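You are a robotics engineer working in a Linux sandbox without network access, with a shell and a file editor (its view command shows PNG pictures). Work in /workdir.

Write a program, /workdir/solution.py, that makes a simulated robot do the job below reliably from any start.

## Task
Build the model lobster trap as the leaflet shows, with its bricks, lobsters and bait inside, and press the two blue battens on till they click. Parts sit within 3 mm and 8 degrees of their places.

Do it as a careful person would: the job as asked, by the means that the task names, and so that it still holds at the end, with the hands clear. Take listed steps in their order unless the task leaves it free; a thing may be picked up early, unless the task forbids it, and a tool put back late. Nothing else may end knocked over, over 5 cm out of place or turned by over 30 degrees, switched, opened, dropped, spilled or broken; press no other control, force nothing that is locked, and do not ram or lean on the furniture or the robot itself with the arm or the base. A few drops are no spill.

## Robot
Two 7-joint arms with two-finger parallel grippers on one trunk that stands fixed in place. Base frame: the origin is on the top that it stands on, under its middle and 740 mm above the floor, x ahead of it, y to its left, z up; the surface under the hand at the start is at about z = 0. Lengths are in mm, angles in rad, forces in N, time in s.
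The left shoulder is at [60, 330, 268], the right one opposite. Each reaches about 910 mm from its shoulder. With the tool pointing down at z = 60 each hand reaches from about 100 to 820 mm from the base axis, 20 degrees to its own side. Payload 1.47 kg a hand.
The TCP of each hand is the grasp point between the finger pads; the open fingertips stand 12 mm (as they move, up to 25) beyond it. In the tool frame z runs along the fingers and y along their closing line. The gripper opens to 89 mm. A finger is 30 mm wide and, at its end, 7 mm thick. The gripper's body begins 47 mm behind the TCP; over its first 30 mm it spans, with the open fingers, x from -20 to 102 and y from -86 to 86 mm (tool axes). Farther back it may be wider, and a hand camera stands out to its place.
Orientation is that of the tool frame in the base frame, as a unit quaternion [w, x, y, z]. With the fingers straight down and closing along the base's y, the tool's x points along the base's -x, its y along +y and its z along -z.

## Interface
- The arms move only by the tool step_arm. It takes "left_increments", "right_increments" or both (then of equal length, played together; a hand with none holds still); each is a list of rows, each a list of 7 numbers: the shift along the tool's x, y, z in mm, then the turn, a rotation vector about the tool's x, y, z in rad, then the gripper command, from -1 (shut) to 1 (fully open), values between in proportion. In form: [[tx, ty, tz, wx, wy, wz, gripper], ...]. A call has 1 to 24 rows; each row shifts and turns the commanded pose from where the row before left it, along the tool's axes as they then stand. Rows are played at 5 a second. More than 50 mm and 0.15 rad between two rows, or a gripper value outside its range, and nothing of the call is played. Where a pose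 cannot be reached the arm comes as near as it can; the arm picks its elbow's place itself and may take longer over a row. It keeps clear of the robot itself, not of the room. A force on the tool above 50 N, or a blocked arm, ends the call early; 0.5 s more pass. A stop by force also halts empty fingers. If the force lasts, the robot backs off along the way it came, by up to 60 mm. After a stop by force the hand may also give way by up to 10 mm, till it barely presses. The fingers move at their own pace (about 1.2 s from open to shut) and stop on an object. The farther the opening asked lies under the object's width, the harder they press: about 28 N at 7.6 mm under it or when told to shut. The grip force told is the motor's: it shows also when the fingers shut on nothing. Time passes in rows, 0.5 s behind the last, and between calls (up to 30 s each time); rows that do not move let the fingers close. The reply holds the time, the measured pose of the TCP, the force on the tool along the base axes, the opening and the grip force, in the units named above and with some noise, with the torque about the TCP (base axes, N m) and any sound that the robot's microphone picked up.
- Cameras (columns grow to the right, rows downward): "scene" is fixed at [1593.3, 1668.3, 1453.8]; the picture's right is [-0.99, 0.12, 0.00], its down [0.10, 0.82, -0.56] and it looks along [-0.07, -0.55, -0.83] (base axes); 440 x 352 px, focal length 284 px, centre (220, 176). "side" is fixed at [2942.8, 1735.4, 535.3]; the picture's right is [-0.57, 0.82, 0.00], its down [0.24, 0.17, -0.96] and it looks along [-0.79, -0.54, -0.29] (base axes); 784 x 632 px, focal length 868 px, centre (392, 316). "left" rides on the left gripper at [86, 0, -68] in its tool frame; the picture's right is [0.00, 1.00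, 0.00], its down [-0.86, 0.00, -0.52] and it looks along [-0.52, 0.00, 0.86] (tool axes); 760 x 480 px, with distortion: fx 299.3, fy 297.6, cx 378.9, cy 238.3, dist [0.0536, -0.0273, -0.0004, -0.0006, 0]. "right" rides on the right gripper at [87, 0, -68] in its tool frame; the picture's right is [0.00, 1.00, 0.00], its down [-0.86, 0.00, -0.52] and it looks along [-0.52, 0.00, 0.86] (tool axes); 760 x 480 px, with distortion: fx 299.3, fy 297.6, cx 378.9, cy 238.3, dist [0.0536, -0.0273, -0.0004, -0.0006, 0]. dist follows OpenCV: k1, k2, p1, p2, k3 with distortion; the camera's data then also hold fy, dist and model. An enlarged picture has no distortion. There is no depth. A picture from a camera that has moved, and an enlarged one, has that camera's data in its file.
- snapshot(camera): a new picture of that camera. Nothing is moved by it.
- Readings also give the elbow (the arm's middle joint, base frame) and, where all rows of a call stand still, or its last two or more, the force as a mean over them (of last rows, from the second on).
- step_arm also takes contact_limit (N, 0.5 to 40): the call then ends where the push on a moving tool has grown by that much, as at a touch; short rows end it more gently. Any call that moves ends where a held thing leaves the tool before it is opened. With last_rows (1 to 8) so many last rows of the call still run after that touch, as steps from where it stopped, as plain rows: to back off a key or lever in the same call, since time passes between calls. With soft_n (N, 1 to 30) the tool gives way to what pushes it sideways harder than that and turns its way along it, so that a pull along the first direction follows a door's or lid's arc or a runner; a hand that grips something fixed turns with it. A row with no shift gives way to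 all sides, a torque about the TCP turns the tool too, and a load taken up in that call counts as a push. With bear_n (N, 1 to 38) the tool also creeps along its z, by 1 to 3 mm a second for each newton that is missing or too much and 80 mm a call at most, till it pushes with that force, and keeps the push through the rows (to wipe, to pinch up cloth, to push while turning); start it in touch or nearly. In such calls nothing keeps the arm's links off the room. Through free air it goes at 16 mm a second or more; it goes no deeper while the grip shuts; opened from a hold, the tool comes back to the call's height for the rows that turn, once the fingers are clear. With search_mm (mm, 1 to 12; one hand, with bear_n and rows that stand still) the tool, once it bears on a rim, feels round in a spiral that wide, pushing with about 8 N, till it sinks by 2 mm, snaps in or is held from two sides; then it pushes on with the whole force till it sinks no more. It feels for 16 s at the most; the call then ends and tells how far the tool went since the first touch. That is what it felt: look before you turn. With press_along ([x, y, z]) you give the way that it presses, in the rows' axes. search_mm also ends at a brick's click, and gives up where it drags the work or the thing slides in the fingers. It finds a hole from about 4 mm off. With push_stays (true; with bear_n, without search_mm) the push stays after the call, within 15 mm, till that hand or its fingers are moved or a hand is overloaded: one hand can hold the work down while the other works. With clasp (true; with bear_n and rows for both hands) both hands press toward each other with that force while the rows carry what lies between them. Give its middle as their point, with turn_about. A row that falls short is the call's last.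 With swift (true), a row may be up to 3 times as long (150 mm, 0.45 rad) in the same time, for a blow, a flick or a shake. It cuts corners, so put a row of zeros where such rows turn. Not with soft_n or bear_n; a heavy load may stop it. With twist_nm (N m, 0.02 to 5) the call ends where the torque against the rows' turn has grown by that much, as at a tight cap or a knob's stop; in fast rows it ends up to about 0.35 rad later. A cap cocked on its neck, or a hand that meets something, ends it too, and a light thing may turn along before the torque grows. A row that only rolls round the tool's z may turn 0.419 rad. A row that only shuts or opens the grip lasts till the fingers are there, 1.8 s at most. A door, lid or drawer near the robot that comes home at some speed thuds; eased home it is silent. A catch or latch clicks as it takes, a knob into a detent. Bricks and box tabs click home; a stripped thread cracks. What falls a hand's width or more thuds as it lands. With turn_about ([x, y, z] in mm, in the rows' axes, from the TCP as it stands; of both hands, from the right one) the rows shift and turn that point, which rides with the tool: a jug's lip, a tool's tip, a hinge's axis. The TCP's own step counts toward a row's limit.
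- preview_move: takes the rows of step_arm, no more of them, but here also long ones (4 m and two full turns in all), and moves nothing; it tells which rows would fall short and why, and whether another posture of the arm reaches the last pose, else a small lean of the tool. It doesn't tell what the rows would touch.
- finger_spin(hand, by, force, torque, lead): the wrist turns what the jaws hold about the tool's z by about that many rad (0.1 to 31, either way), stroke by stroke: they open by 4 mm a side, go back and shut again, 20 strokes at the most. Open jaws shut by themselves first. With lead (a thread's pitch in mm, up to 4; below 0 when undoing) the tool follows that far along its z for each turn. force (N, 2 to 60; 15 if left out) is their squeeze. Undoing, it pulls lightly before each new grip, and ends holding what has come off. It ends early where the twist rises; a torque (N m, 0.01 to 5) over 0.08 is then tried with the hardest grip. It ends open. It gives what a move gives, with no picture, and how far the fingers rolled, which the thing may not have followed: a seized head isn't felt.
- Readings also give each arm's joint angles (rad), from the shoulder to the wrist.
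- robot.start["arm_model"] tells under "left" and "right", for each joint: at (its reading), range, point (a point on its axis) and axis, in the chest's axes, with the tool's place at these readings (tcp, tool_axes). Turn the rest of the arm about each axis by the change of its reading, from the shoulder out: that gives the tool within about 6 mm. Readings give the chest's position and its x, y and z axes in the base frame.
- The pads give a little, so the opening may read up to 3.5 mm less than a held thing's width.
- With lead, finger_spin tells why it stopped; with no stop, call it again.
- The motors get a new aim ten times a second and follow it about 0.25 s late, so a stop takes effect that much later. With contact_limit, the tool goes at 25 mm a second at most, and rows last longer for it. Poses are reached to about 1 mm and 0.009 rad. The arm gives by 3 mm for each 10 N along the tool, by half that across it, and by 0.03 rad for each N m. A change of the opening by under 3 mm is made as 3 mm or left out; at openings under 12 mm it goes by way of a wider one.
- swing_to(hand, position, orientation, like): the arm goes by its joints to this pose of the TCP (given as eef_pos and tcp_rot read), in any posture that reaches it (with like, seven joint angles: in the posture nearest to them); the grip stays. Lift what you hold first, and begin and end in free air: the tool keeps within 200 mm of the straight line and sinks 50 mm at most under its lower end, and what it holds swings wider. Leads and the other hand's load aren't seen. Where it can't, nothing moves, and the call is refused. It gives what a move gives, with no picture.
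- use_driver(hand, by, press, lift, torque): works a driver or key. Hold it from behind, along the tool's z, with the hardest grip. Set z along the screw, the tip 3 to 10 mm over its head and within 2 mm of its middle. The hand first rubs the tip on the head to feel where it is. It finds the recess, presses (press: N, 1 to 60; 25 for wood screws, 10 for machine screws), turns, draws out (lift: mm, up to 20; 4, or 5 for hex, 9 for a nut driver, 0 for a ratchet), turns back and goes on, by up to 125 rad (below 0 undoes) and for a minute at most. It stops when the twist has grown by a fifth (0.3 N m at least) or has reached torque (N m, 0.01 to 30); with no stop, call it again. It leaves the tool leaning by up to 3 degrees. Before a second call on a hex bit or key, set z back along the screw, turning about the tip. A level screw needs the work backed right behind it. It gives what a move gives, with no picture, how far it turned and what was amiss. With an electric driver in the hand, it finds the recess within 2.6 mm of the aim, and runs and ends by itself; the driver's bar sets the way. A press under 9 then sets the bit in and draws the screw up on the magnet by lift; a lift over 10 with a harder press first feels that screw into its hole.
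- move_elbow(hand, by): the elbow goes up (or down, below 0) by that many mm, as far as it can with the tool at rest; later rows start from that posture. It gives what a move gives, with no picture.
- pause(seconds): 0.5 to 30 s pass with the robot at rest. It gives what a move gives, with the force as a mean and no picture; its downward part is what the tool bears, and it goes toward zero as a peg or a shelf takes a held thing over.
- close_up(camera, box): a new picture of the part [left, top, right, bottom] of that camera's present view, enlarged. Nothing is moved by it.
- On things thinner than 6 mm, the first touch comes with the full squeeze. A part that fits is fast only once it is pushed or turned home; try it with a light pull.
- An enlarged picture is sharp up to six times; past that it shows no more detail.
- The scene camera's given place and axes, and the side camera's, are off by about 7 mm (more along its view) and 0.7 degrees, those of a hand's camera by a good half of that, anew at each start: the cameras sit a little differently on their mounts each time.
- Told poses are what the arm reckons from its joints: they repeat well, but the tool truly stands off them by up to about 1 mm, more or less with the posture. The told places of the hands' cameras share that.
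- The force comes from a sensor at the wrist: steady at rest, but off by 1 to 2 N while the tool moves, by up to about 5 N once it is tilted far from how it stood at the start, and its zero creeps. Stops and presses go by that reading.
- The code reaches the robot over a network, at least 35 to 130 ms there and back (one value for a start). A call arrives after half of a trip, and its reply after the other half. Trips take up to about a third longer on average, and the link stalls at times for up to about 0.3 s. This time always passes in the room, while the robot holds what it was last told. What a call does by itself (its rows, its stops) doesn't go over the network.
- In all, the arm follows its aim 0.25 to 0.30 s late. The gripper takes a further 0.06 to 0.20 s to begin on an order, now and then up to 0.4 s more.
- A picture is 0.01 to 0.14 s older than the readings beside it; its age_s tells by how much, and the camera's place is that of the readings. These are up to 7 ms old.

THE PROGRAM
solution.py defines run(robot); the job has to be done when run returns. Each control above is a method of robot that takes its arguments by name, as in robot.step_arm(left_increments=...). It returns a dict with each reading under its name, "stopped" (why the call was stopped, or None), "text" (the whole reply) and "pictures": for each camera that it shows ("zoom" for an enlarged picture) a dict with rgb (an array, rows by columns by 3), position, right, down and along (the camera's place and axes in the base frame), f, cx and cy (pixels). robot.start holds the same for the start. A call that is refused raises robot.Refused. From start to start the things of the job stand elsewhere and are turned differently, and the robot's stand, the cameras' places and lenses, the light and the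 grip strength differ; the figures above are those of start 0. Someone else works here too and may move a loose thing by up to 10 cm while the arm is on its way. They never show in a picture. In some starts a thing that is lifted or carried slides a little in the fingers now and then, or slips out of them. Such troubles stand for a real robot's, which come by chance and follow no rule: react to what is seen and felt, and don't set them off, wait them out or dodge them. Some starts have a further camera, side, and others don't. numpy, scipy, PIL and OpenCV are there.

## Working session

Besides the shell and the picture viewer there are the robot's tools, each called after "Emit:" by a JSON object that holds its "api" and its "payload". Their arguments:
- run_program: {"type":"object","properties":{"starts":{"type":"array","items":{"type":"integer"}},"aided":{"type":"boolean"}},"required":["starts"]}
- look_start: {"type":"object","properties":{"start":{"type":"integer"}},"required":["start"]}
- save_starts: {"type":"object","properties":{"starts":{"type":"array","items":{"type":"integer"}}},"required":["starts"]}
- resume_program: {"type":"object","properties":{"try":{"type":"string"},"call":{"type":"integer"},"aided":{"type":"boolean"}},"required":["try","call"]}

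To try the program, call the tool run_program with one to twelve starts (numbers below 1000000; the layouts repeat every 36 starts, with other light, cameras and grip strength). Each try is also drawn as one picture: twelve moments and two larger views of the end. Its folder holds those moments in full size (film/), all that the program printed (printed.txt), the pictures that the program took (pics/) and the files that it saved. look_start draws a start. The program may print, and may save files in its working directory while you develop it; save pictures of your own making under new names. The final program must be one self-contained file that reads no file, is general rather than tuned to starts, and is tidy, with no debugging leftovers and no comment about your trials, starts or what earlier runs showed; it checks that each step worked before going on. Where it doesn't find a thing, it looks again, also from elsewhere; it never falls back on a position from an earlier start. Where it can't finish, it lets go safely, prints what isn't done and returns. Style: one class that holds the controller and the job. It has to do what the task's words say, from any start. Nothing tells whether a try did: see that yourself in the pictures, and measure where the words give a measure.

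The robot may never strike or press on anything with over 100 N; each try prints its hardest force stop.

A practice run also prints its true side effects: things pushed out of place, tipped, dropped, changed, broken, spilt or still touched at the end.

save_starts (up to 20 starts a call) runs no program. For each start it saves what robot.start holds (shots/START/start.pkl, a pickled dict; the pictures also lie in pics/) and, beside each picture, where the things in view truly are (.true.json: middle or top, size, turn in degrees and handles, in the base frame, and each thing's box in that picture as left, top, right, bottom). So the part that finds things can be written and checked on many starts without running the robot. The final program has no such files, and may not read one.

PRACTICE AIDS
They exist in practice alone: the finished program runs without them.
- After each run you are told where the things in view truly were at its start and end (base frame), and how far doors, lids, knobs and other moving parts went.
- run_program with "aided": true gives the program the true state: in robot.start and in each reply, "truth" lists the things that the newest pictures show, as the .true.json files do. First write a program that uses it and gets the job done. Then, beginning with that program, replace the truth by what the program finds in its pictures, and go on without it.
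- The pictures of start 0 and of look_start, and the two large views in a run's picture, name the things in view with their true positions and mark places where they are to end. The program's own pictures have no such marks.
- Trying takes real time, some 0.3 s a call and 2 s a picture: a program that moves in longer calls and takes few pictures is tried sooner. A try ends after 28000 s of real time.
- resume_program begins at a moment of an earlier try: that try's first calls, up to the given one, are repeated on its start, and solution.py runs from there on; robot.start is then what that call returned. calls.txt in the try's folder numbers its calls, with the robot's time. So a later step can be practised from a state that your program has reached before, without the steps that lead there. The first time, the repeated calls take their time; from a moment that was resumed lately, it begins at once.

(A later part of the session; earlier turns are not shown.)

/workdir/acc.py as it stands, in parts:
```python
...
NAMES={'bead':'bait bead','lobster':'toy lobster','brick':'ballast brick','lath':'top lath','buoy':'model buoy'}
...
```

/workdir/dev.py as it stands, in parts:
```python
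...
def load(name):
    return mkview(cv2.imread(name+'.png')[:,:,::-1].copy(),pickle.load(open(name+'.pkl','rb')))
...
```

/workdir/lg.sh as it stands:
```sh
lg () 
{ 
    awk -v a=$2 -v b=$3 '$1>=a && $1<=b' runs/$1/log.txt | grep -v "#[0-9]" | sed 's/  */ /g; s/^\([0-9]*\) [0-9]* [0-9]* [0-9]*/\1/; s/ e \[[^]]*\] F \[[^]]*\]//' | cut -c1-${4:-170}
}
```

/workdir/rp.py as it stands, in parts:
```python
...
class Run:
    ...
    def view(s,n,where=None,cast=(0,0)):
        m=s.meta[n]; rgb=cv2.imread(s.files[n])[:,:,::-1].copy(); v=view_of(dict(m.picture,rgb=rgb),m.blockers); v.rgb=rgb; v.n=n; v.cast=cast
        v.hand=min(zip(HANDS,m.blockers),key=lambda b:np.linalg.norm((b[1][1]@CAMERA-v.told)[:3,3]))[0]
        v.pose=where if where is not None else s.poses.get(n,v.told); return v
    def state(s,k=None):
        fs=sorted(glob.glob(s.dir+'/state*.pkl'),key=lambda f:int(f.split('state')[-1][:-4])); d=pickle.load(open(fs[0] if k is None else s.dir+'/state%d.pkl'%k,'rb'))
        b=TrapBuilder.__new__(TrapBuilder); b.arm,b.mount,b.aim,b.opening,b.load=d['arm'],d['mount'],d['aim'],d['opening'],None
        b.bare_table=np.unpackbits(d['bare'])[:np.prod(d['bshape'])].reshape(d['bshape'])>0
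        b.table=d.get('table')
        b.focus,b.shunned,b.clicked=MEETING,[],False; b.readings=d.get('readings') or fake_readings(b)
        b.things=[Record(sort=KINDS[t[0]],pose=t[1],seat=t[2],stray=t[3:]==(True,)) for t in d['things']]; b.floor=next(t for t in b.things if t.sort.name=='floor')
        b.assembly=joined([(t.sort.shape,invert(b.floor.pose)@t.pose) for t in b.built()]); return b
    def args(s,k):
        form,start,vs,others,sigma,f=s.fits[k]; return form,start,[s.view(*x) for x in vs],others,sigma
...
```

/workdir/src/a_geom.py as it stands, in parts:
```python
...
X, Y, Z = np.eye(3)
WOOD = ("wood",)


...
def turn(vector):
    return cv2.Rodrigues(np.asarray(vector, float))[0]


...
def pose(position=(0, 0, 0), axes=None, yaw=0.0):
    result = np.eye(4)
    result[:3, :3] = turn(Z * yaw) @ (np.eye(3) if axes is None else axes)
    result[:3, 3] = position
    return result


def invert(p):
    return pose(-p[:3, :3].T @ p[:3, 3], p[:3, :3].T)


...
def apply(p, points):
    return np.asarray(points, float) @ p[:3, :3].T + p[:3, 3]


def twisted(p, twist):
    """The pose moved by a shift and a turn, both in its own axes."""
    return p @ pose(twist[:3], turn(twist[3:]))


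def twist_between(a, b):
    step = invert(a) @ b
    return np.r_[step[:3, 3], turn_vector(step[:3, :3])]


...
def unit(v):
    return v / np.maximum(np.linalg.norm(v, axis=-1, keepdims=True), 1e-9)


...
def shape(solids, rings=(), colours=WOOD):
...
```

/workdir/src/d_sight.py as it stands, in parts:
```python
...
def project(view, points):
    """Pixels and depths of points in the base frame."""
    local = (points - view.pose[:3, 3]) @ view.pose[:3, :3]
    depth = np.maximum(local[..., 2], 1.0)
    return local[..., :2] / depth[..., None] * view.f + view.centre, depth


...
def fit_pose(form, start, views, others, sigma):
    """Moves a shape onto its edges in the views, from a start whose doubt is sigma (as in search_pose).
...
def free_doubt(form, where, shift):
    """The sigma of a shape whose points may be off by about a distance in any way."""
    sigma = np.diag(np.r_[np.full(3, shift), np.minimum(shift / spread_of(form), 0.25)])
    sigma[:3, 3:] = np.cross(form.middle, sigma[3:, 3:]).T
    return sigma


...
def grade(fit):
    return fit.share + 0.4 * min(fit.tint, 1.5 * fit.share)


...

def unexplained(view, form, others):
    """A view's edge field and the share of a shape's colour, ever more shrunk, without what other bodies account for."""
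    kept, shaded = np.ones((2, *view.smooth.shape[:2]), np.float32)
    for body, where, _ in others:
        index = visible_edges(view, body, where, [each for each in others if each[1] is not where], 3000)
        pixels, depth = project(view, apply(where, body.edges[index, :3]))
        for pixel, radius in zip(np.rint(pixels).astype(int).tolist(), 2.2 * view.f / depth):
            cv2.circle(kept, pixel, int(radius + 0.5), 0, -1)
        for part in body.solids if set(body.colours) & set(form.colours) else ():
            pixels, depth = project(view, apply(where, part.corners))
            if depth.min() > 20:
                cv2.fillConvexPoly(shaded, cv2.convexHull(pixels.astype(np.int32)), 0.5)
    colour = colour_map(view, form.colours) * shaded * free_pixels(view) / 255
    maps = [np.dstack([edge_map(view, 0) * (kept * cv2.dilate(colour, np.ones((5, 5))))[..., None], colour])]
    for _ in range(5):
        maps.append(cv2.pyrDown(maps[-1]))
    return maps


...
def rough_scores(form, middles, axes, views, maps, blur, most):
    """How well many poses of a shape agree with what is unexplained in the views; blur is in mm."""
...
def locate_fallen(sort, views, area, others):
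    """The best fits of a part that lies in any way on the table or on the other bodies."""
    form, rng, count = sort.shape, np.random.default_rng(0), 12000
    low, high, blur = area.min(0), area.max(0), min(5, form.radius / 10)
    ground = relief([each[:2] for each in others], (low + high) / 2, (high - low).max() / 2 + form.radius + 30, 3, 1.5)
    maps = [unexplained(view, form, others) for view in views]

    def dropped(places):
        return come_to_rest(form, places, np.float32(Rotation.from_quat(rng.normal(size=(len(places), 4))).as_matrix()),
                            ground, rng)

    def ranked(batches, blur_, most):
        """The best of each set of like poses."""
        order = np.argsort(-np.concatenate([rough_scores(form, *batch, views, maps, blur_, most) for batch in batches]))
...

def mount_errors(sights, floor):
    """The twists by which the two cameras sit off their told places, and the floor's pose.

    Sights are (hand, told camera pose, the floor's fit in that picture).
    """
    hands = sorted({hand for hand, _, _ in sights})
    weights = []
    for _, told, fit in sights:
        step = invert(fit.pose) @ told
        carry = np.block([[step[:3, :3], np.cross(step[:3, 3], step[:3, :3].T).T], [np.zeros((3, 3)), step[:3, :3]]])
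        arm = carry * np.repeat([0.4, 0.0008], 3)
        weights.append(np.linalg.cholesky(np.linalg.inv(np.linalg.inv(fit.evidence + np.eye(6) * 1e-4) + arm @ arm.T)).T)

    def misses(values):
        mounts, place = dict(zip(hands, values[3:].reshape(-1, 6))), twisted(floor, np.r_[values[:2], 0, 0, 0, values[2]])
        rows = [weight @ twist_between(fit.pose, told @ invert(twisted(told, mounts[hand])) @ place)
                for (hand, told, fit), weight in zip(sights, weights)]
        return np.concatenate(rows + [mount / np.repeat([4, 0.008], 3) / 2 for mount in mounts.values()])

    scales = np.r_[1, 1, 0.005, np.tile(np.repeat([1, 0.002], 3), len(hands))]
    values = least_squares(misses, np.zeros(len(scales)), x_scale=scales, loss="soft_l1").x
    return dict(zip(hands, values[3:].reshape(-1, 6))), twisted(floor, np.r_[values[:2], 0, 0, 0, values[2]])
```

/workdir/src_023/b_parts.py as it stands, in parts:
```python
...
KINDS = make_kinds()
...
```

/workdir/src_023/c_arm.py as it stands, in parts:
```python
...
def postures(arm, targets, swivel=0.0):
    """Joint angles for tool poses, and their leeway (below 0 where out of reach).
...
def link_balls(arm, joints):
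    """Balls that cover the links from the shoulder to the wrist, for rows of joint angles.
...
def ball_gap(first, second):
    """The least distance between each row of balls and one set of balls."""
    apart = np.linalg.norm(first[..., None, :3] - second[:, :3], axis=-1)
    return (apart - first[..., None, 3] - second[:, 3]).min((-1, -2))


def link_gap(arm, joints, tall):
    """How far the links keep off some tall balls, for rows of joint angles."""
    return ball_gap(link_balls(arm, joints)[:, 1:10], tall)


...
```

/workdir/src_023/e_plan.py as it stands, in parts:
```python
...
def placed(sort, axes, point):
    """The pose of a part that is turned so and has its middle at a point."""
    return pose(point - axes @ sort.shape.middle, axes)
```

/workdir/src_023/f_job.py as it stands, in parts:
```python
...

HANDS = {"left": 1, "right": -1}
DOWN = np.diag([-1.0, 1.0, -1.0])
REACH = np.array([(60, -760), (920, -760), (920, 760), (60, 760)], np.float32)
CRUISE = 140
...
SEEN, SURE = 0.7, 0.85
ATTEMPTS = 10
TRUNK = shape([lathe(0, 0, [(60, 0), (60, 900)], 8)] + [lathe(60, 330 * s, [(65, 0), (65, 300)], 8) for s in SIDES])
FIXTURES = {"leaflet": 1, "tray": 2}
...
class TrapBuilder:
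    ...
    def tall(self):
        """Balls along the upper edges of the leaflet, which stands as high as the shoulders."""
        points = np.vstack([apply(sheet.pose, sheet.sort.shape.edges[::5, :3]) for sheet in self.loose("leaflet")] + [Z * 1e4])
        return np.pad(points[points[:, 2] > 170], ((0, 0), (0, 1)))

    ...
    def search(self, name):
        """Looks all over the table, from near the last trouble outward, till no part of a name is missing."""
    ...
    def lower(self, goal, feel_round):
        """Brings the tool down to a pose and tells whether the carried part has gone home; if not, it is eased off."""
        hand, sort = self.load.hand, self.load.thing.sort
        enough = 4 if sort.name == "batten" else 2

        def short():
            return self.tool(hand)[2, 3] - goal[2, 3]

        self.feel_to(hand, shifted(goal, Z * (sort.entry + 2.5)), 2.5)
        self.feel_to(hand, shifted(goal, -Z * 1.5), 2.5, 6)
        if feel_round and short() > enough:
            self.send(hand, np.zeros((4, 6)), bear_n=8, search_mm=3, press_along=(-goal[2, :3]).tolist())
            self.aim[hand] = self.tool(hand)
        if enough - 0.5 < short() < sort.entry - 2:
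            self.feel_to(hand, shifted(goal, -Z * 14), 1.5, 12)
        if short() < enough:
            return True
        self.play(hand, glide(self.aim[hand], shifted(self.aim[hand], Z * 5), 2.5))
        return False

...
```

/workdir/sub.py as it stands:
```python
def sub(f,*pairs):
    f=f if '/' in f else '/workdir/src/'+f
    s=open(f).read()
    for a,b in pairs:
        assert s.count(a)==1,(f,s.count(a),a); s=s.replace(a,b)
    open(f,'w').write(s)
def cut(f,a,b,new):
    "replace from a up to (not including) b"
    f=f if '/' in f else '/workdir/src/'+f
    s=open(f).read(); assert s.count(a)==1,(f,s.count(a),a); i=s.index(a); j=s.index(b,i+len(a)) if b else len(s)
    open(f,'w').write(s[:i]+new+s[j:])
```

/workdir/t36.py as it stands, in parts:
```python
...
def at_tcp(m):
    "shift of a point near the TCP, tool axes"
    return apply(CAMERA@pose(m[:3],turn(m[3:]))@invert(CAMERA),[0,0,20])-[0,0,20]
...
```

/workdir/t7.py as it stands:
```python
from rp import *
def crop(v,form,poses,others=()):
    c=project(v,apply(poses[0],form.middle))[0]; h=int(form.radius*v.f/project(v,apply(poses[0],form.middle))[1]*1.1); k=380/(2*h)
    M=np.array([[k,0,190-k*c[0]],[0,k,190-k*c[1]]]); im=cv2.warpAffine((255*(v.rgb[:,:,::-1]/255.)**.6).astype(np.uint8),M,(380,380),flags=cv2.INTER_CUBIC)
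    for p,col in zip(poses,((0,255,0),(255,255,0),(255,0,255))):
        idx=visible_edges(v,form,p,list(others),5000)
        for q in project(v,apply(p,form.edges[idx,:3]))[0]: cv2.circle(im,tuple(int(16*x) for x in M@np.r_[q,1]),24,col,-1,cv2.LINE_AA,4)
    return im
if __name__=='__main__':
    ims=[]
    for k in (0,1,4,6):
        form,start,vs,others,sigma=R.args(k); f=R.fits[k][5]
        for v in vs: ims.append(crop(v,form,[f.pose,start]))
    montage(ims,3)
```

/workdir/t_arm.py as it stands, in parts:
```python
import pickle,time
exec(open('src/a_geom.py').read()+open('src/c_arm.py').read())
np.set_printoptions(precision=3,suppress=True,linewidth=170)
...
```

```bash
cd /workdir && cat > t38.py <<'EOF'
from rp import *
R=Run('023_start39')
for k in (256,260,266,291,306):
    form,start,vs,others,area=R.args(k); t=time.time()
    r=locate_fallen(KINDS['lath'],vs,area,others)
    print(k,' '.join('%.2f/%.2f%s'%(f.share,f.tint,apply(f.pose,form.middle).round()) for f in r),'%.1fs'%(time.time()-t))
    if len(sys.argv)>1:
        for tilt in (-.122,.122):
            w=placed(KINDS['lath'],turn(Z*np.radians(145))@turn(Y*tilt),np.array([476,-117,118.]))
            f=fit_pose(form,w,vs,others,free_doubt(form,w,2)); maps=[unexplained(v,form,others) for v in vs]
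            sc=lambda p,b,m:rough_scores(form,np.float32([apply(p,form.middle)]),np.float32([p[:3,:3]]),vs,maps,b,m)[0]
            print('    true %.2f/%.2f'%(f.share,f.tint),apply(f.pose,form.middle),'rough %.3f %.3f'%(sc(f.pose,5,240),sc(f.pose,1,240)),'found %.3f %.3f'%(sc(r[0].pose,5,240),sc(r[0].pose,1,240)) if r else '')
EOF
python t38.py 1
```

```text
256 0.33/0.92[ 275. -175.   45.] 3.8s
    true 0.25/0.88 [ 473.32 -117.78  114.96] rough 0.171 0.200 found 0.392 0.478
    true 0.91/1.00 [ 476.06 -120.03  117.16] rough 0.262 0.426 found 0.392 0.478
260 0.26/0.99[667.  91.  -2.] 3.5s
    true 0.22/0.94 [ 472.06 -117.77  118.7 ] rough 0.184 0.237 found 0.312 0.443
    true 0.86/1.00 [ 475.39 -120.6   116.63] rough 0.242 0.417 found 0.312 0.443
266 0.27/0.90[ 272. -171.   48.] 3.2s
    true 0.38/0.92 [ 476.46 -119.34  116.71] rough 0.096 0.108 found 0.427 0.529
    true 0.87/1.00 [ 475.36 -118.81  117.53] rough 0.113 0.179 found 0.427 0.529
291 0.32/0.99[667.  78.   5.] 0.20/0.99[678.  80.  -1.] 3.8s
    true 0.33/0.95 [ 474.04 -118.08  122.31] rough 0.172 0.231 found 0.270 0.454
    true 0.81/1.00 [ 475.44 -119.96  116.94] rough 0.206 0.371 found 0.270 0.454
306 0.29/0.99[677.  81.  -2.] 3.3s
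    true 0.18/0.94 [ 473.1  -117.99  118.99] rough 0.184 0.234 found 0.320 0.451
    true 0.86/1.00 [ 475.41 -120.05  116.8 ] rough 0.239 0.416 found 0.320 0.451
```

```bash
cd /workdir && cat t_fall.py; ls runs | tr '\n' ' '; grep -c "FORCED" runs/*/log.txt | grep -v ":0"; grep -c "slipped" runs/*/log.txt | grep -v ":0" | tr '\n' ' '
```

```text
"t_fall.py RUN name x y views.. : offline test of the fallen-part finder"
from t7 import *
def test(run,name,point,ns,state=None):
    R=Run(run); st=state or max(int(f.split('state')[-1][:-4]) for f in glob.glob(R.dir+'/state*.pkl')); b=R.state(st)
    d=pickle.load(open(R.dir+'/state%d.pkl'%st,'rb'))
    vs=[R.view(n) for n in ns]
    for v in vs: v.pose=twisted(v.told,b.mount[v.hand]); v.cast=d['cast'][v.hand]
    others=[(f,w,0) for f,w in b.bodies()]; t=time.process_time()
    fits=locate_fallen(KINDS[name],vs,b.area_round(np.r_[point,0],260),others)
    print(run,name,'%.1fs'%(time.process_time()-t),[('%.2f/%.2f'%(f.share,f.tint),apply(f.pose,KINDS[name].shape.middle).round(),f.pose[:3,2].round(2)) for f in fits[:3]])
    return [crop(v,KINDS[name].shape,[fits[0].pose]) for v in vs[:2]] if fits else []
if __name__=='__main__':
    montage(test('012_start1','side panel',(387,-245),(103,104,105))+test('012_start6','bead',(506,45),(46,47,49)),4)
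003_start0 004_start3 005_start0 006_start0 007_start0 007_start4 008_start0 012_start0 012_start1 012_start10 012_start11 012_start2 012_start5 012_start6 012_start8 013_start23 013_start3 014_start0 014_start2 014_start22 014_start23 014_start3 014_start5 014_start7 014_start8 014_start9 015_start1 015_start10 015_start11 015_start12 015_start23 015_start3 015_start4 015_start6 015_start9 016_start23 017_start23 018_start6 019_start12 019_start13 019_start14 019_start15 019_start16 019_start17 019_start18 019_start19 019_start20 019_start23 019_start3 019_start6 023_start100 023_start102 023_start132 023_start133 023_start137 023_start19 023_start21 023_start26 023_start27 023_start39 023_start53 023_start59 runs/012_start1/log.txt:1 runs/012_start6/log.txt:1 runs/014_start0/log.txt:1 runs/014_start5/log.txt:2 runs/014_start7/log.txt:3 runs/014_start8/log.txt:3 runs/015_start1/log.txt:1 runs/015_start6/log.txt:2 runs/015_start9/log.txt:2 runs/019_start15/log.txt:1 runs/019_start20/log.txt:2 runs/019_start6/log.txt:3 runs/023_start100/log.txt:1 runs/023_start102/log.txt:1 runs/023_start132/log.txt:1 runs/023_start133/log.txt:2 runs/023_start27/log.txt:2 runs/023_start59/log.txt:1 
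```

```bash
cd /workdir && cat > t39.py <<'EOF'
"regression set for locate_fallen: t39.py part nparts"
from rp import *
import re
from acc import NAMES
def cases():
    out=[]
    for d in sorted(glob.glob('runs/01[459]_start*')+glob.glob('runs/02*_start*')):
        L=[l for l in open(d+'/log.txt') if re.search(r' fallen #',l)]
        if not L or not glob.glob(d+'/truth*.pkl'): continue
        R=Run(d[5:]); npos=nneg=0
        for l in L:
            m=re.search(r'fallen #(\d+) ([a-z ]+) \[([\d, ]+)\]',l); k,name=int(m[1]),m[2]
            if k>=len(R.fits): continue
            form,start,vs,others,area,f=R.fits[k]; tr={}
            if not isinstance(area,np.ndarray) or area.ndim!=2: continue
            for n,*_ in vs:
                try:
                    for t in pickle.load(open(d+'/truth%d.pkl'%n,'rb')):
                        if t['name']==NAMES.get(name,name) and 'centre' in t: tr[tuple(t['centre'])]=1
                except FileNotFoundError: pass
            known=[apply(w,fm.middle) for fm,w,*_ in others if fm.corners.shape==form.corners.shape and np.allclose(fm.corners,form.corners,atol=2)]
            want=[c for c in tr if all(np.linalg.norm(c-q)>12 for q in known) and cv2.pointPolygonTest(np.float32(area),c[:2],True)>0 and c[2]>-20]
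            if want and npos<5: npos+=1; out.append((d[5:],k,name,want))
            elif not want and nneg<3 and name!='batten': nneg+=1; out.append((d[5:],k,name,want))
    return out
if __name__=='__main__':
    import os
    if not os.path.exists('v/cases.pkl'): pickle.dump(cases(),open('v/cases.pkl','wb'))
    C=pickle.load(open('v/cases.pkl','rb')); Rs={}
    if len(sys.argv)==1: print(len(C)); sys.exit()
    for run,k,name,want in C[int(sys.argv[1])::int(sys.argv[2])]:
        if run not in Rs: Rs={run:Run(run)}
        _,start,vs,others,area=Rs[run].args(k); sort=KINDS[name]; t=time.process_time()
        others=[(next((s.shape for s in KINDS.values() if s.shape.corners.shape==f.corners.shape and np.allclose(s.shape.corners,f.corners,atol=2)),f),w,g) for f,w,g in others]
        r=locate_fallen(sort,vs,area,others); t=time.process_time()-t
        err=min([np.linalg.norm(apply(r[0].pose,sort.shape.middle)-c) for c in want],default=999) if r else 999; g=grade(r[0]) if r else 0
        print(run,k,name,'want',np.array(want).ravel().round(),'got',apply(r[0].pose,sort.shape.middle).round() if r else '','g %.2f %.1fs'%(g,t),'FALSE' if g>.775 and err>8 else 'MISS' if want and not(err<=8 and g>.775) else 'ok' if want else 'none',flush=True)
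EOF
python t39.py; cat > t39.sh <<'EOF'
python t39.py 0 2 > v/f0.txt 2>&1 & python t39.py 1 2 > v/f1.txt 2>&1; wait; cat v/f0.txt v/f1.txt | sort > v/fall.txt; grep -v "ok$\|none$" v/fall.txt | sed 's/  */ /g'; echo ok $(grep -c "ok$" v/fall.txt) none $(grep -c "none$" v/fall.txt)
EOF
time bash t39.sh
```

```text
32
014_start3 216 buoy want [205. 311. 53.] got [103. 307. 6.] g 0.48 9.2s MISS
023_start39 256 lath want [ 476. -117. 118.] got [ 275. -175. 45.] g 0.53 10.0s MISS
023_start39 260 lath want [ 476. -117. 118.] got [667. 91. -2.] g 0.42 10.2s MISS
023_start39 266 lath want [ 476. -117. 118.] got [ 272. -171. 48.] g 0.43 10.3s MISS
023_start39 291 lath want [ 476. -117. 118.] got [667. 78. 5.] g 0.52 10.1s MISS
023_start39 306 lath want [ 476. -117. 118.] got [677. 81. -2.] g 0.46 10.0s MISS
ok 9 none 17
real	2m41.122s
user	5m5.361s
sys	0m7.393s
```

```bash
cd /workdir && python - <<'EOF'
from sub import *
sub('src/d_sight.py',
('''def unexplained(view, form, others):
    """A view's edge field and the share of a shape's colour, ever more shrunk, without what other bodies account for."""
    kept, shaded = np.ones((2, *view.smooth.shape[:2]), np.float32)
''','''def unexplained(view, form, area, others):
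    """A view's edge field and the share of a shape's colour, ever more shrunk, without what other bodies account for.
    What lies before a body of that colour, the leaflet's drawings or the area's border counts less."""
    kept, shaded = (np.full(view.smooth.shape[:2], value, np.float32) for value in (1, 0.3))
    inside = np.pad(area + 30 * unit(area.mean(0) - area), ((0, 0), (0, 1)))
    cv2.fillConvexPoly(shaded, cv2.convexHull(project(view, inside)[0].astype(np.int32)), 1)
'''),
('''        for part in body.solids if set(body.colours) & set(form.colours) else ():
''','''        for part in body.solids if set(body.colours) & {*form.colours, "paper"} else ():
'''),
('''cv2.convexHull(pixels.astype(np.int32)), 0.5)''','''cv2.convexHull(pixels.astype(np.int32)), 0.3 if body.hue == ("paper",) else 0.6)'''),
("unexplained(view, form, others) for","unexplained(view, form, area, others) for"))
EOF
sed -i 's/unexplained(v,form,others)/unexplained(v,form,area,others)/' t38.py; OPENBLAS_NUM_THREADS=1 python t38.py 1; sed -i '1s/^/export OPENBLAS_NUM_THREADS=1; /' t39.sh; bash t39.sh
```

```text
256 0.92/1.00[ 476. -120.  117.] 4.7s
    true 0.25/0.88 [ 473.32 -117.78  114.96] rough 0.192 0.225 found 0.267 0.399
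    true 0.91/1.00 [ 476.06 -120.03  117.16] rough 0.267 0.399 found 0.267 0.399
260 0.86/1.00[ 475. -121.  117.] 4.6s
    true 0.22/0.94 [ 472.06 -117.77  118.7 ] rough 0.206 0.263 found 0.264 0.455
    true 0.86/1.00 [ 475.39 -120.6   116.63] rough 0.260 0.440 found 0.264 0.455
266 0.55/1.00[444. -96. 112.] 4.4s
    true 0.38/0.92 [ 476.46 -119.34  116.71] rough 0.107 0.124 found 0.168 0.224
    true 0.87/1.00 [ 475.36 -118.81  117.53] rough 0.118 0.189 found 0.168 0.224
291 0.81/1.00[ 475. -120.  117.] 5.4s
    true 0.33/0.95 [ 474.04 -118.08  122.31] rough 0.192 0.256 found 0.223 0.391
    true 0.81/1.00 [ 475.44 -119.96  116.94] rough 0.226 0.398 found 0.223 0.391
306 0.87/1.00[ 475. -120.  116.] 4.5s
    true 0.18/0.94 [ 473.1  -117.99  118.99] rough 0.205 0.260 found 0.256 0.446
    true 0.86/1.00 [ 475.41 -120.05  116.8 ] rough 0.257 0.438 found 0.256 0.446
014_start3 216 buoy want [205. 311. 53.] got g 0.00 4.0s MISS
023_start39 266 lath want [ 476. -117. 118.] got [444. -96. 112.] g 0.87 4.2s FALSE
ok 13 none 17
```

```bash
cd /workdir && python - <<'EOF'
from sub import *
cut('src/d_sight.py','def mount_errors(',None,'''def mount_errors(sights, floor):
    """The twists by which the two cameras sit off their told places, and the floor's pose.

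    Sights are (hand, told camera pose, the floor's fit in that picture). Each arm may stand a little off as a whole.
    """
    weights = []
    for _, told, fit in sights:
        step = invert(fit.pose) @ told
        carry = np.block([[step[:3, :3], np.cross(step[:3, 3], step[:3, :3].T).T], [np.zeros((3, 3)), step[:3, :3]]])
        wobble = carry * np.repeat([0.4, 0.0008], 3)
        spread = np.linalg.inv(fit.evidence + np.eye(6) * 1e-4) + wobble @ wobble.T
        weights.append(np.linalg.cholesky(np.linalg.inv(spread)).T)

    def unpacked(values):
        mounts, offsets = values[3:].reshape(2, 2, 6) * np.repeat([1, 0.002], 3)
        place = twisted(floor, np.r_[values[:2], 0, 0, 0, values[2] / 200])
        return dict(zip(HANDS, 8 * mounts)), place, dict(zip(HANDS, offsets))

    def misses(values):
        mounts, place, offsets = unpacked(values)
        seen = (told @ invert(twisted(told, mounts[hand])) @ twisted(place, offsets[hand]) for hand, told, _ in sights)
        rows = [weight @ twist_between(fit.pose, where) for (_, _, fit), weight, where in zip(sights, weights, seen)]
        return np.concatenate(rows + [values[3:]])

    return unpacked(least_squares(misses, np.zeros(27), loss="soft_l1").x)[:2]
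''')
sub('src/f_job.py',('HANDS = {"left": 1, "right": -1}\n',''),
('''        enough = 4 if sort.name == "batten" else 2

''','''
'''),
("if feel_round and short() > enough:","if feel_round and short() > NEARLY_HOME:"),
("if enough - 0.5 < short() < sort.entry - 2:",'if (3.5 if sort.name == "batten" else 1.5) < short() < sort.entry - 2:'),
("if short() < enough:","if short() < NEARLY_HOME:"),
("ATTEMPTS = 10\n","NEARLY_HOME = 4\nATTEMPTS = 10\n"))
sub('src/a_geom.py',('WOOD = ("wood",)\n','HANDS = {"left": 1, "right": -1}\nWOOD = ("wood",)\n'))
EOF
cat > t40.py <<'EOF'
from t36 import *
for name in sys.argv[1:]:
    S,floor,mount=pickle.load(open('v/sights_%s.pkl'%name,'rb')); t=time.time()
    m,p=mount_errors([(s.hand,s.told,s.fit) for s in S[:12]],floor); print(name,p[:2,3],*[at_tcp(m[h]) for h in HANDS],'%.1f'%(time.time()-t))
EOF
python t40.py 023_start39 023_start102 023_start137; grep -n "leant\|blocked" runs/023_start*/log.txt | sed 's/  */ /g' | cut -c1-260
```

```text
023_start39 [440.94 -26.09] [-3.45 -5.64 12.84] [-1.68 -0.66  3.6 ] 0.4
023_start102 [474.22 -40.75] [-4.75  1.44 10.78] [-4.27 -1.11  2.94] 0.4
023_start137 [580.28 -58.43] [ 3.63  4.22 -3.79] [-1.69  1.29  7.  ] 0.3
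runs/023_start21/log.txt:545:316 643 78 1317 > swin r 0 [ 623.4 -417.3 355.1] e [ 4.8 332.4 -3. ] F [-0.7 -0.1 0.4] g 28.4 q3 0.73 q7 -1.58 L30 the right upper arm leant on something, up to 12 N
runs/023_start53/log.txt:154:95 239 51 503 > swin l 0 [621.6 367.3 338.3] e [241.4 55.1 21. ] F [-0.2 -0.4 -0.7] g 30.8 q3 0.55 q7 1.68 L18 the left upper arm leant on something, up to 16 N | stops so far: 1 | stopped (left hand): the arm was blocked; the comm
runs/023_start53/log.txt:155:95 239 51 503 SETBACK stopped (left hand): the arm was blocked; the commanded pose is now the measured one
runs/023_start53/log.txt:161:98 245 51 510 > step l 11 [457.1 547.9 315.6] e [ 0.1 -0.7 -0.3] F [ 0.5 0.2 -0.3] g 88.4 q3 0.26 q7 1.88 L27 the left upper arm leant on something, up to 7 N | stops so far: 1
runs/023_start53/log.txt:274:164 381 62 759 > step l 1 [466.8 553.5 30.2] e [-0.2 -0. -0.7] F [0.3 0.2 0. ] g 55.9 q3 -0.01 q7 0.53 L34 the left upper arm leant on something, up to 6 N | stops so far: 1
```

```bash
cd /workdir && . ./lg.sh; lg 023_start21 305 322 200; echo; lg 023_start53 86 100 200; echo; lg 023_start53 156 166 200; cat t23.py
```

```text
306 lower [546.52 -93.41 129.06] False
307 > step r 3 8 [546.3 -93.4 147.6] g 18.1 q3 -0.17 q7 0.19 L27 
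308 > step r 9 6 [547.1 -92.9 129.4] g 18.1 q3 -0.16 q7 0.18 L26 
308 release
309 > step r 1 [546.8 -93. 129.2] g 23.2 q3 -0.16 q7 0.18 L26 
310 > step r 7 [546.8 -93.6 165.6] g 23.2 q3 -0.16 q7 0.18 L28 
310 confirm right [ 0. -18. 102.]
312 DONE lath
312 STATE 312 rss 317
312 fit_in lath [ 0. 18. 102.]
312 fetch lath [ 0. 18. 102.]
312 search lath
312 plan right 1.09 18 28 [ 633.82 -418.39 29.74] z [ 0. -0. -1.] to [ 554.2 -129.01 106. ] z [ 0. 0. -1.] True
312 pick True
312 park left False 
313 > step l 18 [382.3 521.9 377. ] g 88.8 q3 -0.61 q7 1.26 L107 
314 > move l 0 20.058505928568707 [382.2 522. 377. ] g 88.8 q3 -0.49 q7 1.21 L99 
315 > step r 14 [546.1 -94. 355.1] g 28.4 q3 -0.15 q7 0.21 L31 
315 swing right [ 623.35 -416.78 354.96] 0.75
316 > swin r 0 [ 623.4 -417.3 355.1] g 28.4 q3 0.73 q7 -1.58 L30 the right upper arm leant on something, up to 12 N
317 > step r 10 [ 633.4 -418.4 164.8] g 28.4 q3 0.66 q7 -1.52 L31 
317 watch left lath [ 554.2 -129.01 102. ] [-0. 0. 27.]
318 > step l 18 [582. 29.5 341.2] g 88.8 q3 0.04 q7 1.91 L75 
320 > step r 20 8 [ 633. -418.1 68.1] g 28.4 q3 0.60 q7 -1.45 L31 
322 > step r 2 8 [ 634.7 -418.2 63.4] g 28.4 q3 0.60 q7 -1.45 L31 

86 > step l 3 8 [567. 124. 53.8] g 18.9 q3 -0.60 q7 1.69 L16 
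87 > step l 6 6 [567.6 124. 42. ] g 18.9 q3 -0.59 q7 1.68 L15 
87 release
88 > step l 1 [567.5 124. 42. ] g 25.7 q3 -0.59 q7 1.68 L15 
89 > step l 12 [567.7 123.8 165. ] g 25.7 q3 -0.69 q7 1.78 L26 
89 confirm left [ 56. -36. 15.]
91 DONE lobster
91 STATE 91 rss 318
91 fit_in lobster [56. 36. 15.]
91 fetch lobster [56. 36. 15.]
91 search lobster
91 plan left 0.94 21 31 [619.1 412.94 20.68] z [ 0. -0. -1.] to [495.18 131.46 17.85] z [-0. 0. -1.] True
91 pick True
91 park right False 
92 > step r 18 [ 379.4 -520.3 380.1] g 88.7 q3 -0.71 q7 1.35 L129 
93 > move r 0 27.57299551527842 [ 379.5 -520.4 380.2] g 88.7 q3 -0.47 q7 1.21 L110 
94 > step l 14 [567.3 125.4 355.2] g 30.8 q3 -0.69 q7 1.83 L31 
94 swing left [619.64 404.85 354.86] 0.75
95 > swin l 0 [621.6 367.3 338.3] g 30.8 q3 0.55 q7 1.68 L18 the left upper arm leant on something, up to 16 N | stops so far: 1 | stopped (left hand): the arm was blocked; the commanded pose is now t
95 SETBACK stopped (left hand): the arm was blocked; the commanded pose is now the measured one
95 recover
96 > step l 2 [621.6 367.4 338.1] g 30.8 q3 0.55 q7 1.68 L18 stops so far: 1
97 > step r 2 [ 379.5 -520.5 380.2] g 88.7 q3 -0.47 q7 1.21 L110 stops so far: 1
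97 review [619.1 412.94 20.68]
97 inspect [619.1 412.94 20. ] 200 3
98 > step l 11 [457.1 547.9 315.6] g 88.4 q3 0.26 q7 1.88 L27 the left upper arm leant on something, up to 7 N | stops so far: 1
100 > step l 10 [582.2 620.8 314.8] g 88.4 q3 0.36 q7 1.31 L33 stops so far: 1

156 > step l 14 [583.6 26.1 357.7] g 66.0 q3 -0.40 q7 1.90 L21 stops so far: 1
156 swing left [466.87 554.04 357.03] 0.0
157 > swin l 0 [466.6 554.3 357.1] g 66.0 q3 -0.03 q7 0.93 L33 stops so far: 1
158 > step l 10 [466.7 553.4 167.2] g 66.0 q3 -0.05 q7 0.68 L32 stops so far: 1
160 > step l 23 8 [466.9 554.2 56. ] g 66.0 q3 -0.04 q7 0.55 L33 stops so far: 1
162 > step l 2 8 [467.1 552.5 50.8] g 66.0 q3 -0.01 q7 0.55 L34 stops so far: 1
163 > step l 7 8 [466.8 553.7 29.1] g 66.0 q3 -0.01 q7 0.53 L35 stops so far: 1
164 > step l 1 [466.8 553.5 30.2] g 55.9 q3 -0.01 q7 0.53 L34 the left upper arm leant on something, up to 6 N | stops so far: 1
165 > step l 12 [466.8 553.2 170.3] g 55.9 q3 -0.03 q7 0.68 L33 stops so far: 1
165 set_down [345. 585. -0.28]
166 > step l 17 [345.5 567.7 167.3] g 55.9 q3 0.46 q7 1.94 L22 stops so far: 1
from rp import *
def swivelled(arm,tool,q3):
    j=postures(arm,tool[None])[0][0]
    for q in np.linspace(0,q3,12):
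        j[2]=q
        for _ in range(8):
            (t,),(p,),(a,)=arm_state(arm,j[None]); miss=np.r_[(tool-t)[:3,3]/300,turn_vector(tool[:3,:3]@t[:3,:3].T)]
            S=np.c_[np.cross(a,t[:3,3]-p)/300,a]; S[2]=0; j=j+S@np.linalg.solve(S.T@S+1e-5*np.eye(6),miss)
    return j
for run in sys.argv[1:]:
    b=Run(run).state(); T=b.tall()
    for hand in HANDS:
        arm=b.arm[hand]; d=T[:,:3]-arm.points[1]; k=np.linalg.norm(d,axis=1).argmin()
        if np.linalg.norm(d[k])>160: continue
        print(run,hand,'corner',d[k].round())
        for t in b.loose()+[b.floor]:
            m=middle_of(t)
            if (t.sort.seats or t is b.floor) and m[1]*HANDS[hand]>-120:
                tool=pose(m*(1,1,0)+Z*45,DOWN); out=[]
                for q3 in (-0.9,-0.6,-0.3,0,0.3,0.6,0.9):
                    j=swivelled(arm,tool,q3); g=[ball_gap(link_balls(arm,j[None])[:,n:n+1],T)[0] for n in range(1,12)]; out.append('%4.0f/%d'%(min(g),1+np.argmin(g)))
                print('   %-10s'%t.sort.name,m.round(),*out)
```

```bash
cd /workdir && cat > t41.py <<'EOF'
from rp import *
def joints_at(arm,p,q3,q7):
    ops=np.array([pose(p,DOWN,y) for y in np.arange(72)*np.pi/36]); j,_=postures(arm,ops,q3); return j[np.abs(j[:,6]-q7).argmin()]
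for run,st,hand,a,b_ in(('023_start21',312,'right',([546.1,-94,355],-.15,.21),([623.4,-417,355],.73,-1.58)),('023_start53',91,'left',([567.3,125.4,355],-.69,1.83),([619.6,404.9,355],.75,1.68))):
    b=Run(run).state(st); arm=b.arm[hand]; T=b.tall(); d=T[:,:3]-arm.points[1]; print(run,'corner',d[np.linalg.norm(d,axis=1).argmin()].round())
    j0,j1=joints_at(arm,*a),joints_at(arm,*b_); print(j0,j1)
    way=np.linspace(j0,j1,11); print(link_gap(arm,way,T).round())
    B=link_balls(arm,way); print([int(np.argmin([ball_gap(B[i:i+1,n:n+1],T)[0] for n in range(1,12)]))+1 for i in range(11)])
    for r in (500,430,360):
        pull=lambda p:np.array(p)-unit((p-arm.points[0])*(1,1,0))*(np.linalg.norm((p-arm.points[0])[:2])-r)
        k0,k1=joints_at(arm,pull(a[0]),*a[1:]),joints_at(arm,pull(b_[0]),*b_[1:])
        print(r,k0[1].round(2),k1[1].round(2),*[link_gap(arm,np.linspace(u,v,11),T).min().round() for u,v in((j0,k0),(k0,k1),(k1,j1),(j0,k1),(k0,j1))])
EOF
python t41.py; grep -c "swin" runs/023*/log.txt | tr '\n' ' '
```

```text
023_start21 corner [55. 87.  2.]
[ 0.58  0.23 -0.15  1.39  0.03  1.52  0.17] [-0.66  0.44  0.73  1.21 -0.29  1.6  -1.56]
[30. 24. 19. 15. 12. 11. 12. 14. 18. 24. 30.]
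[1, 1, 1, 1, 1, 1, 1, 1, 1, 1, 1]
500 0.08 0.11 30.0 19.0 30.0 16.0 13.0
430 -0.16 -0.23 30.0 24.0 30.0 20.0 16.0
360 -0.4 -0.6 30.0 23.0 26.0 24.0 17.0
023_start53 corner [ 47. -82.  -1.]
[ 0.93  0.32 -0.69  1.35  0.2   1.55  1.83] [-0.67  0.41  0.75  1.24 -0.28  1.59  1.69]
[31. 27. 19. 13.  8.  6.  6.  9. 14. 20. 28.]
[4, 1, 1, 1, 1, 1, 1, 1, 1, 1, 1]
500 0.1 0.11 31.0 14.0 28.0 11.0 9.0
430 -0.22 -0.23 31.0 20.0 28.0 16.0 11.0
360 -0.56 -0.62 31.0 18.0 23.0 20.0 14.0
runs/023_start100/log.txt:6 runs/023_start102/log.txt:6 runs/023_start132/log.txt:6 runs/023_start133/log.txt:6 runs/023_start137/log.txt:4 runs/023_start19/log.txt:8 runs/023_start21/log.txt:8 runs/023_start26/log.txt:4 runs/023_start27/log.txt:4 runs/023_start39/log.txt:16 runs/023_start53/log.txt:16 runs/023_start59/log.txt:18 
```

```bash
cd /workdir && grep -n "leaflet" runs/023_start53/log.txt | sed 's/  */ /g' | cut -c1-150; . ./lg.sh; lg 023_start53 100 158 120 | grep -v "^[0-9]* > step r"; ls runs/023_start53 | grep -v truth | tr '\n' ' '
```

```text
22:22 54 9 87 locate #1 leaflet [0, 1, 2, 3, 4, 5, 6, 7] 0.81/0.72[188. 45. 135.]
100 > step l 10 [582.2 620.8 314.8] g 88.4 q3 0.36 q7 1.31 L33 stops so far: 1
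101 > move l 0 12.147670800635808 [582.2 620.7 315. ] g 88.4 q3 0.36 q7 1.31 L33 stops so far: 1
103 > step l 24 [490.9 368.5 315.8] g 88.4 q3 0.59 q7 -1.52 L24 stops so far: 1
104 > step l 11 [457.6 277.1 315.9] g 88.4 q3 0.55 q7 -2.44 L21 stops so far: 1
105 > move l 0 15.149808598379877 [457.7 277.4 315.9] g 88.4 q3 0.52 q7 -2.43 L21 stops so far: 1
106 STATE 106 rss 318
106 fit_in lobster [56. 36. 15.]
106 fetch lobster [56. 36. 15.]
106 search lobster
106 plan left 0.94 21 31 [619.2 413.39 20.65] z [ 0. -0. -1.] to [495.18 131.46 17.85] z [-0. 0. -1.] True
106 pick True
107 > step l 12 [619.2 405.4 152.4] g 30.8 q3 0.42 q7 -1.51 L20 stops so far: 1
107 watch right lobster [495.18 131.34 15. ] [-8. 0. 26.48]
110 > step l 17 8 [619.3 405.3 67.1] g 30.8 q3 0.38 q7 -1.47 L18 stops so far: 1
112 > step l 2 8 [618.5 406. 61.3] g 30.8 q3 0.37 q7 -1.46 L18 stops so far: 1
113 > step l 5 8 [619. 404.8 44.2] g 30.8 q3 0.36 q7 -1.46 L17 stops so far: 1
114 > step l 1 [619. 404.7 44.2] g 18.9 q3 0.36 q7 -1.46 L17 stops so far: 1
115 > step l 12 [619.4 404.6 175.6] g 18.9 q3 0.42 q7 -1.53 L19 stops so far: 1
115 insert
116 > step l 13 [496.2 123.3 175.8] g 18.9 q3 0.64 q7 -1.06 L14 stops so far: 1
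116 watch right lobster [495.18 131.34 15. ] [-8. 0. 26.48]
119 > step l 24 8 [495.1 124.4 57.9] g 18.9 q3 0.60 q7 -0.90 L8 stops so far: 1
121 lower [494.7 123.52 41.11] False
122 > step l 3 8 [494.7 122.9 52.4] g 18.9 q3 0.58 q7 -0.85 L7 stops so far: 1
123 > step l 6 6 [494.8 123.4 42. ] g 18.9 q3 0.57 q7 -0.86 L6 stops so far: 1
123 release
124 > step l 1 [494.7 123.4 40. ] g 25.7 q3 0.57 q7 -0.87 L6 stops so far: 1
125 > step l 12 [495.7 124.5 166.2] g 25.7 q3 0.68 q7 -1.04 L14 stops so far: 1
125 confirm left [56. 36. 15.]
127 DONE lobster
127 STATE 127 rss 318
127 fit_in brick [-57.4 -53. 5. ]
127 fetch brick [-57.4 -53. 5. ]
127 search brick
127 plan left 2.86 24 34 [553.74 327.9 26.36] z [-0.26 0.03 -0.97] to [584. 18.52 14. ] z [ 0. -0.26 -0.97] True
127 pick True
128 > step l 16 [559.9 327.2 167.6] g 33.7 q3 0.33 q7 -0.00 L11 stops so far: 1
128 watch right brick [584. 18.52 23. ] [ 6.97 0. -17. ]
132 > step l 20 8 [559. 326.3 72.5] g 33.7 q3 0.34 q7 0.04 L9 stops so far: 1
134 > step l 2 8 [560.8 326.6 67.3] g 33.7 q3 0.34 q7 0.04 L9 stops so far: 1
135 > step l 5 8 [559.9 327. 51.8] g 33.7 q3 0.33 q7 0.04 L9 stops so far: 1
136 > step l 1 [560.6 326.4 51.4] g 24.0 q3 0.33 q7 0.05 L8 stops so far: 1
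137 > step l 12 [560.3 326.4 174.1] g 24.0 q3 0.35 q7 -0.00 L11 stops so far: 1
137 insert
137 park right False 
139 > step l 14 [560.7 327. 365.4] g 24.0 q3 0.34 q7 -0.03 L9 stops so far: 1
139 swing left [552.75 43.64 364.72] -0.5
140 > swin l 0 [552.6 43.8 364.8] g 24.0 q3 -0.46 q7 1.90 L32 stops so far: 1
141 > step l 10 [583.7 25.8 174.9] g 24.0 q3 -0.39 q7 1.75 L22 stops so far: 1
141 watch right brick [584. 18.52 23. ] [ 6.97 0. -17. ]
145 > step l 24 8 [583.8 24.9 58.3] g 24.0 q3 -0.34 q7 1.61 L13 stops so far: 1
146 > step l 1 8 [583.9 24.6 53.4] g 24.0 q3 -0.33 q7 1.61 L12 stops so far: 1
148 lower [583.91 25.65 39.78] False
149 > step l 3 8 [583.2 24.8 48.4] g 24.0 q3 -0.33 q7 1.60 L12 stops so far: 1
150 > step l 5 6 [583.9 25.4 40.9] g 24.0 q3 -0.32 q7 1.59 L11 stops so far: 1
150 release
151 > step l 1 [583.8 25.5 40.8] g 29.2 q3 -0.32 q7 1.59 L11 stops so far: 1
152 > step l 12 [583.9 26.5 167.7] g 29.2 q3 -0.39 q7 1.73 L21 stops so far: 1
152 confirm left [-57.4 -53. 5. ]
154 DONE brick
154 STATE 154 rss 318
154 fit_in brick [-57.4 53. 5. ]
154 fetch brick [-57.4 53. 5. ]
154 search brick
154 detour 
154 plan left 3.73 56 66 [468.84 536.06 11.37] z [ 0.08 -0.7 -0.71] to [345. 585. 8.72] z [ 0. 0.71 -0.71] False
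154 pick False
154 park right False 
156 > step l 14 [583.6 26.1 357.7] g 66.0 q3 -0.40 q7 1.90 L21 stops so far: 1
156 swing left [466.87 554.04 357.03] 0.0
157 > swin l 0 [466.6 554.3 357.1] g 66.0 q3 -0.03 q7 0.93 L33 stops so far: 1
158 > step l 10 [466.7 553.4 167.2] g 66.0 q3 -0.05 q7 0.68 L32 stops so far: 1
calls.txt film film.png fits.pkl log.txt pics printed.txt solution.py state106.pkl state127.pkl state154.pkl state201.pkl state224.pkl state247.pkl state274.pkl state296.pkl state317.pkl state338.pkl state359.pkl state379.pkl state399.pkl state423.pkl state459.pkl state47.pkl state70.pkl state91.pkl 
```

```bash
cd /workdir && sed -n '155,167p' runs/023_start53/calls.txt | cut -c1-200; ls runs/023_start53/film; sed -n '268,277p' runs/023_start53/log.txt | cut -c1-260
```

```text
155 362.1 s step_arm
156 365.7 s step_arm
157 368.4 s swing_to
158 371.0 s step_arm
159 371.0 s close_up
160 376.2 s step_arm
161 376.3 s close_up
162 377.4 s step_arm
163 379.3 s step_arm
164 381.1 s step_arm
165 384.1 s step_arm
166 388.2 s step_arm
167 389.2 s move_elbow
00_0s.png
01_25s.png
02_74s.png
03_97s.png
04_165s.png
05_211s.png
06_306s.png
07_388s.png
08_484s.png
09_601s.png
10_832s.png
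11_962s.png
158 371 62 744     > step l 10  [466.7 553.4 167.2] e [-0.6 -0.2  0.3] F [-0.3  0.4 -0.4] g 66.0 q3 -0.05 q7 0.68 L32 stops so far: 1
159 371 62 745     #75 brick [53] sh 0.93 ti 1.00 n 70 d [ 0.05 -1.17  0.09] deg [-0.03 -0.   -0.41]
160 376 62 750     > step l 23 8 [466.9 554.2  56. ] e [ 1.3 -0.  -0.6] F [ 0.3  0.  -0.5] g 66.0 q3 -0.04 q7 0.55 L33 stops so far: 1
161 376 62 752     #76 brick [54] sh 0.90 ti 1.00 n 98 d [-0.32  0.26  0.04] deg [-0.02 -0.03 -0.39]
162 377 62 753     > step l 2 8 [467.1 552.5  50.8] e [-0.7  0.2  0.3] F [ 0.7  0.3 -0.1] g 66.0 q3 -0.01 q7 0.55 L34 stops so far: 1
163 379 62 756     > step l 7 8 [466.8 553.7  29.1] e [ 0.7  0.  -0. ] F [ 0.3  0.3 -0.3] g 66.0 q3 -0.01 q7 0.53 L35 stops so far: 1
164 381 62 759     > step l 1  [466.8 553.5  30.2] e [-0.2 -0.  -0.7] F [0.3 0.2 0. ] g 55.9 q3 -0.01 q7 0.53 L34 the left upper arm leant on something, up to 6 N | stops so far: 1
165 384 62 765     > step l 12  [466.8 553.2 170.3] e [-0.3 -0.  -0.3] F [ 0.1  0.7 -0.7] g 55.9 q3 -0.03 q7 0.68 L33 stops so far: 1
165 384 62 765    set_down [345.   585.    -0.28]
166 388 62 775     > step l 17  [345.5 567.7 167.3] e [0.9 0.5 0.2] F [ 0.1  0.  -1.4] g 55.9 q3 0.46 q7 1.94 L22 stops so far: 1
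```

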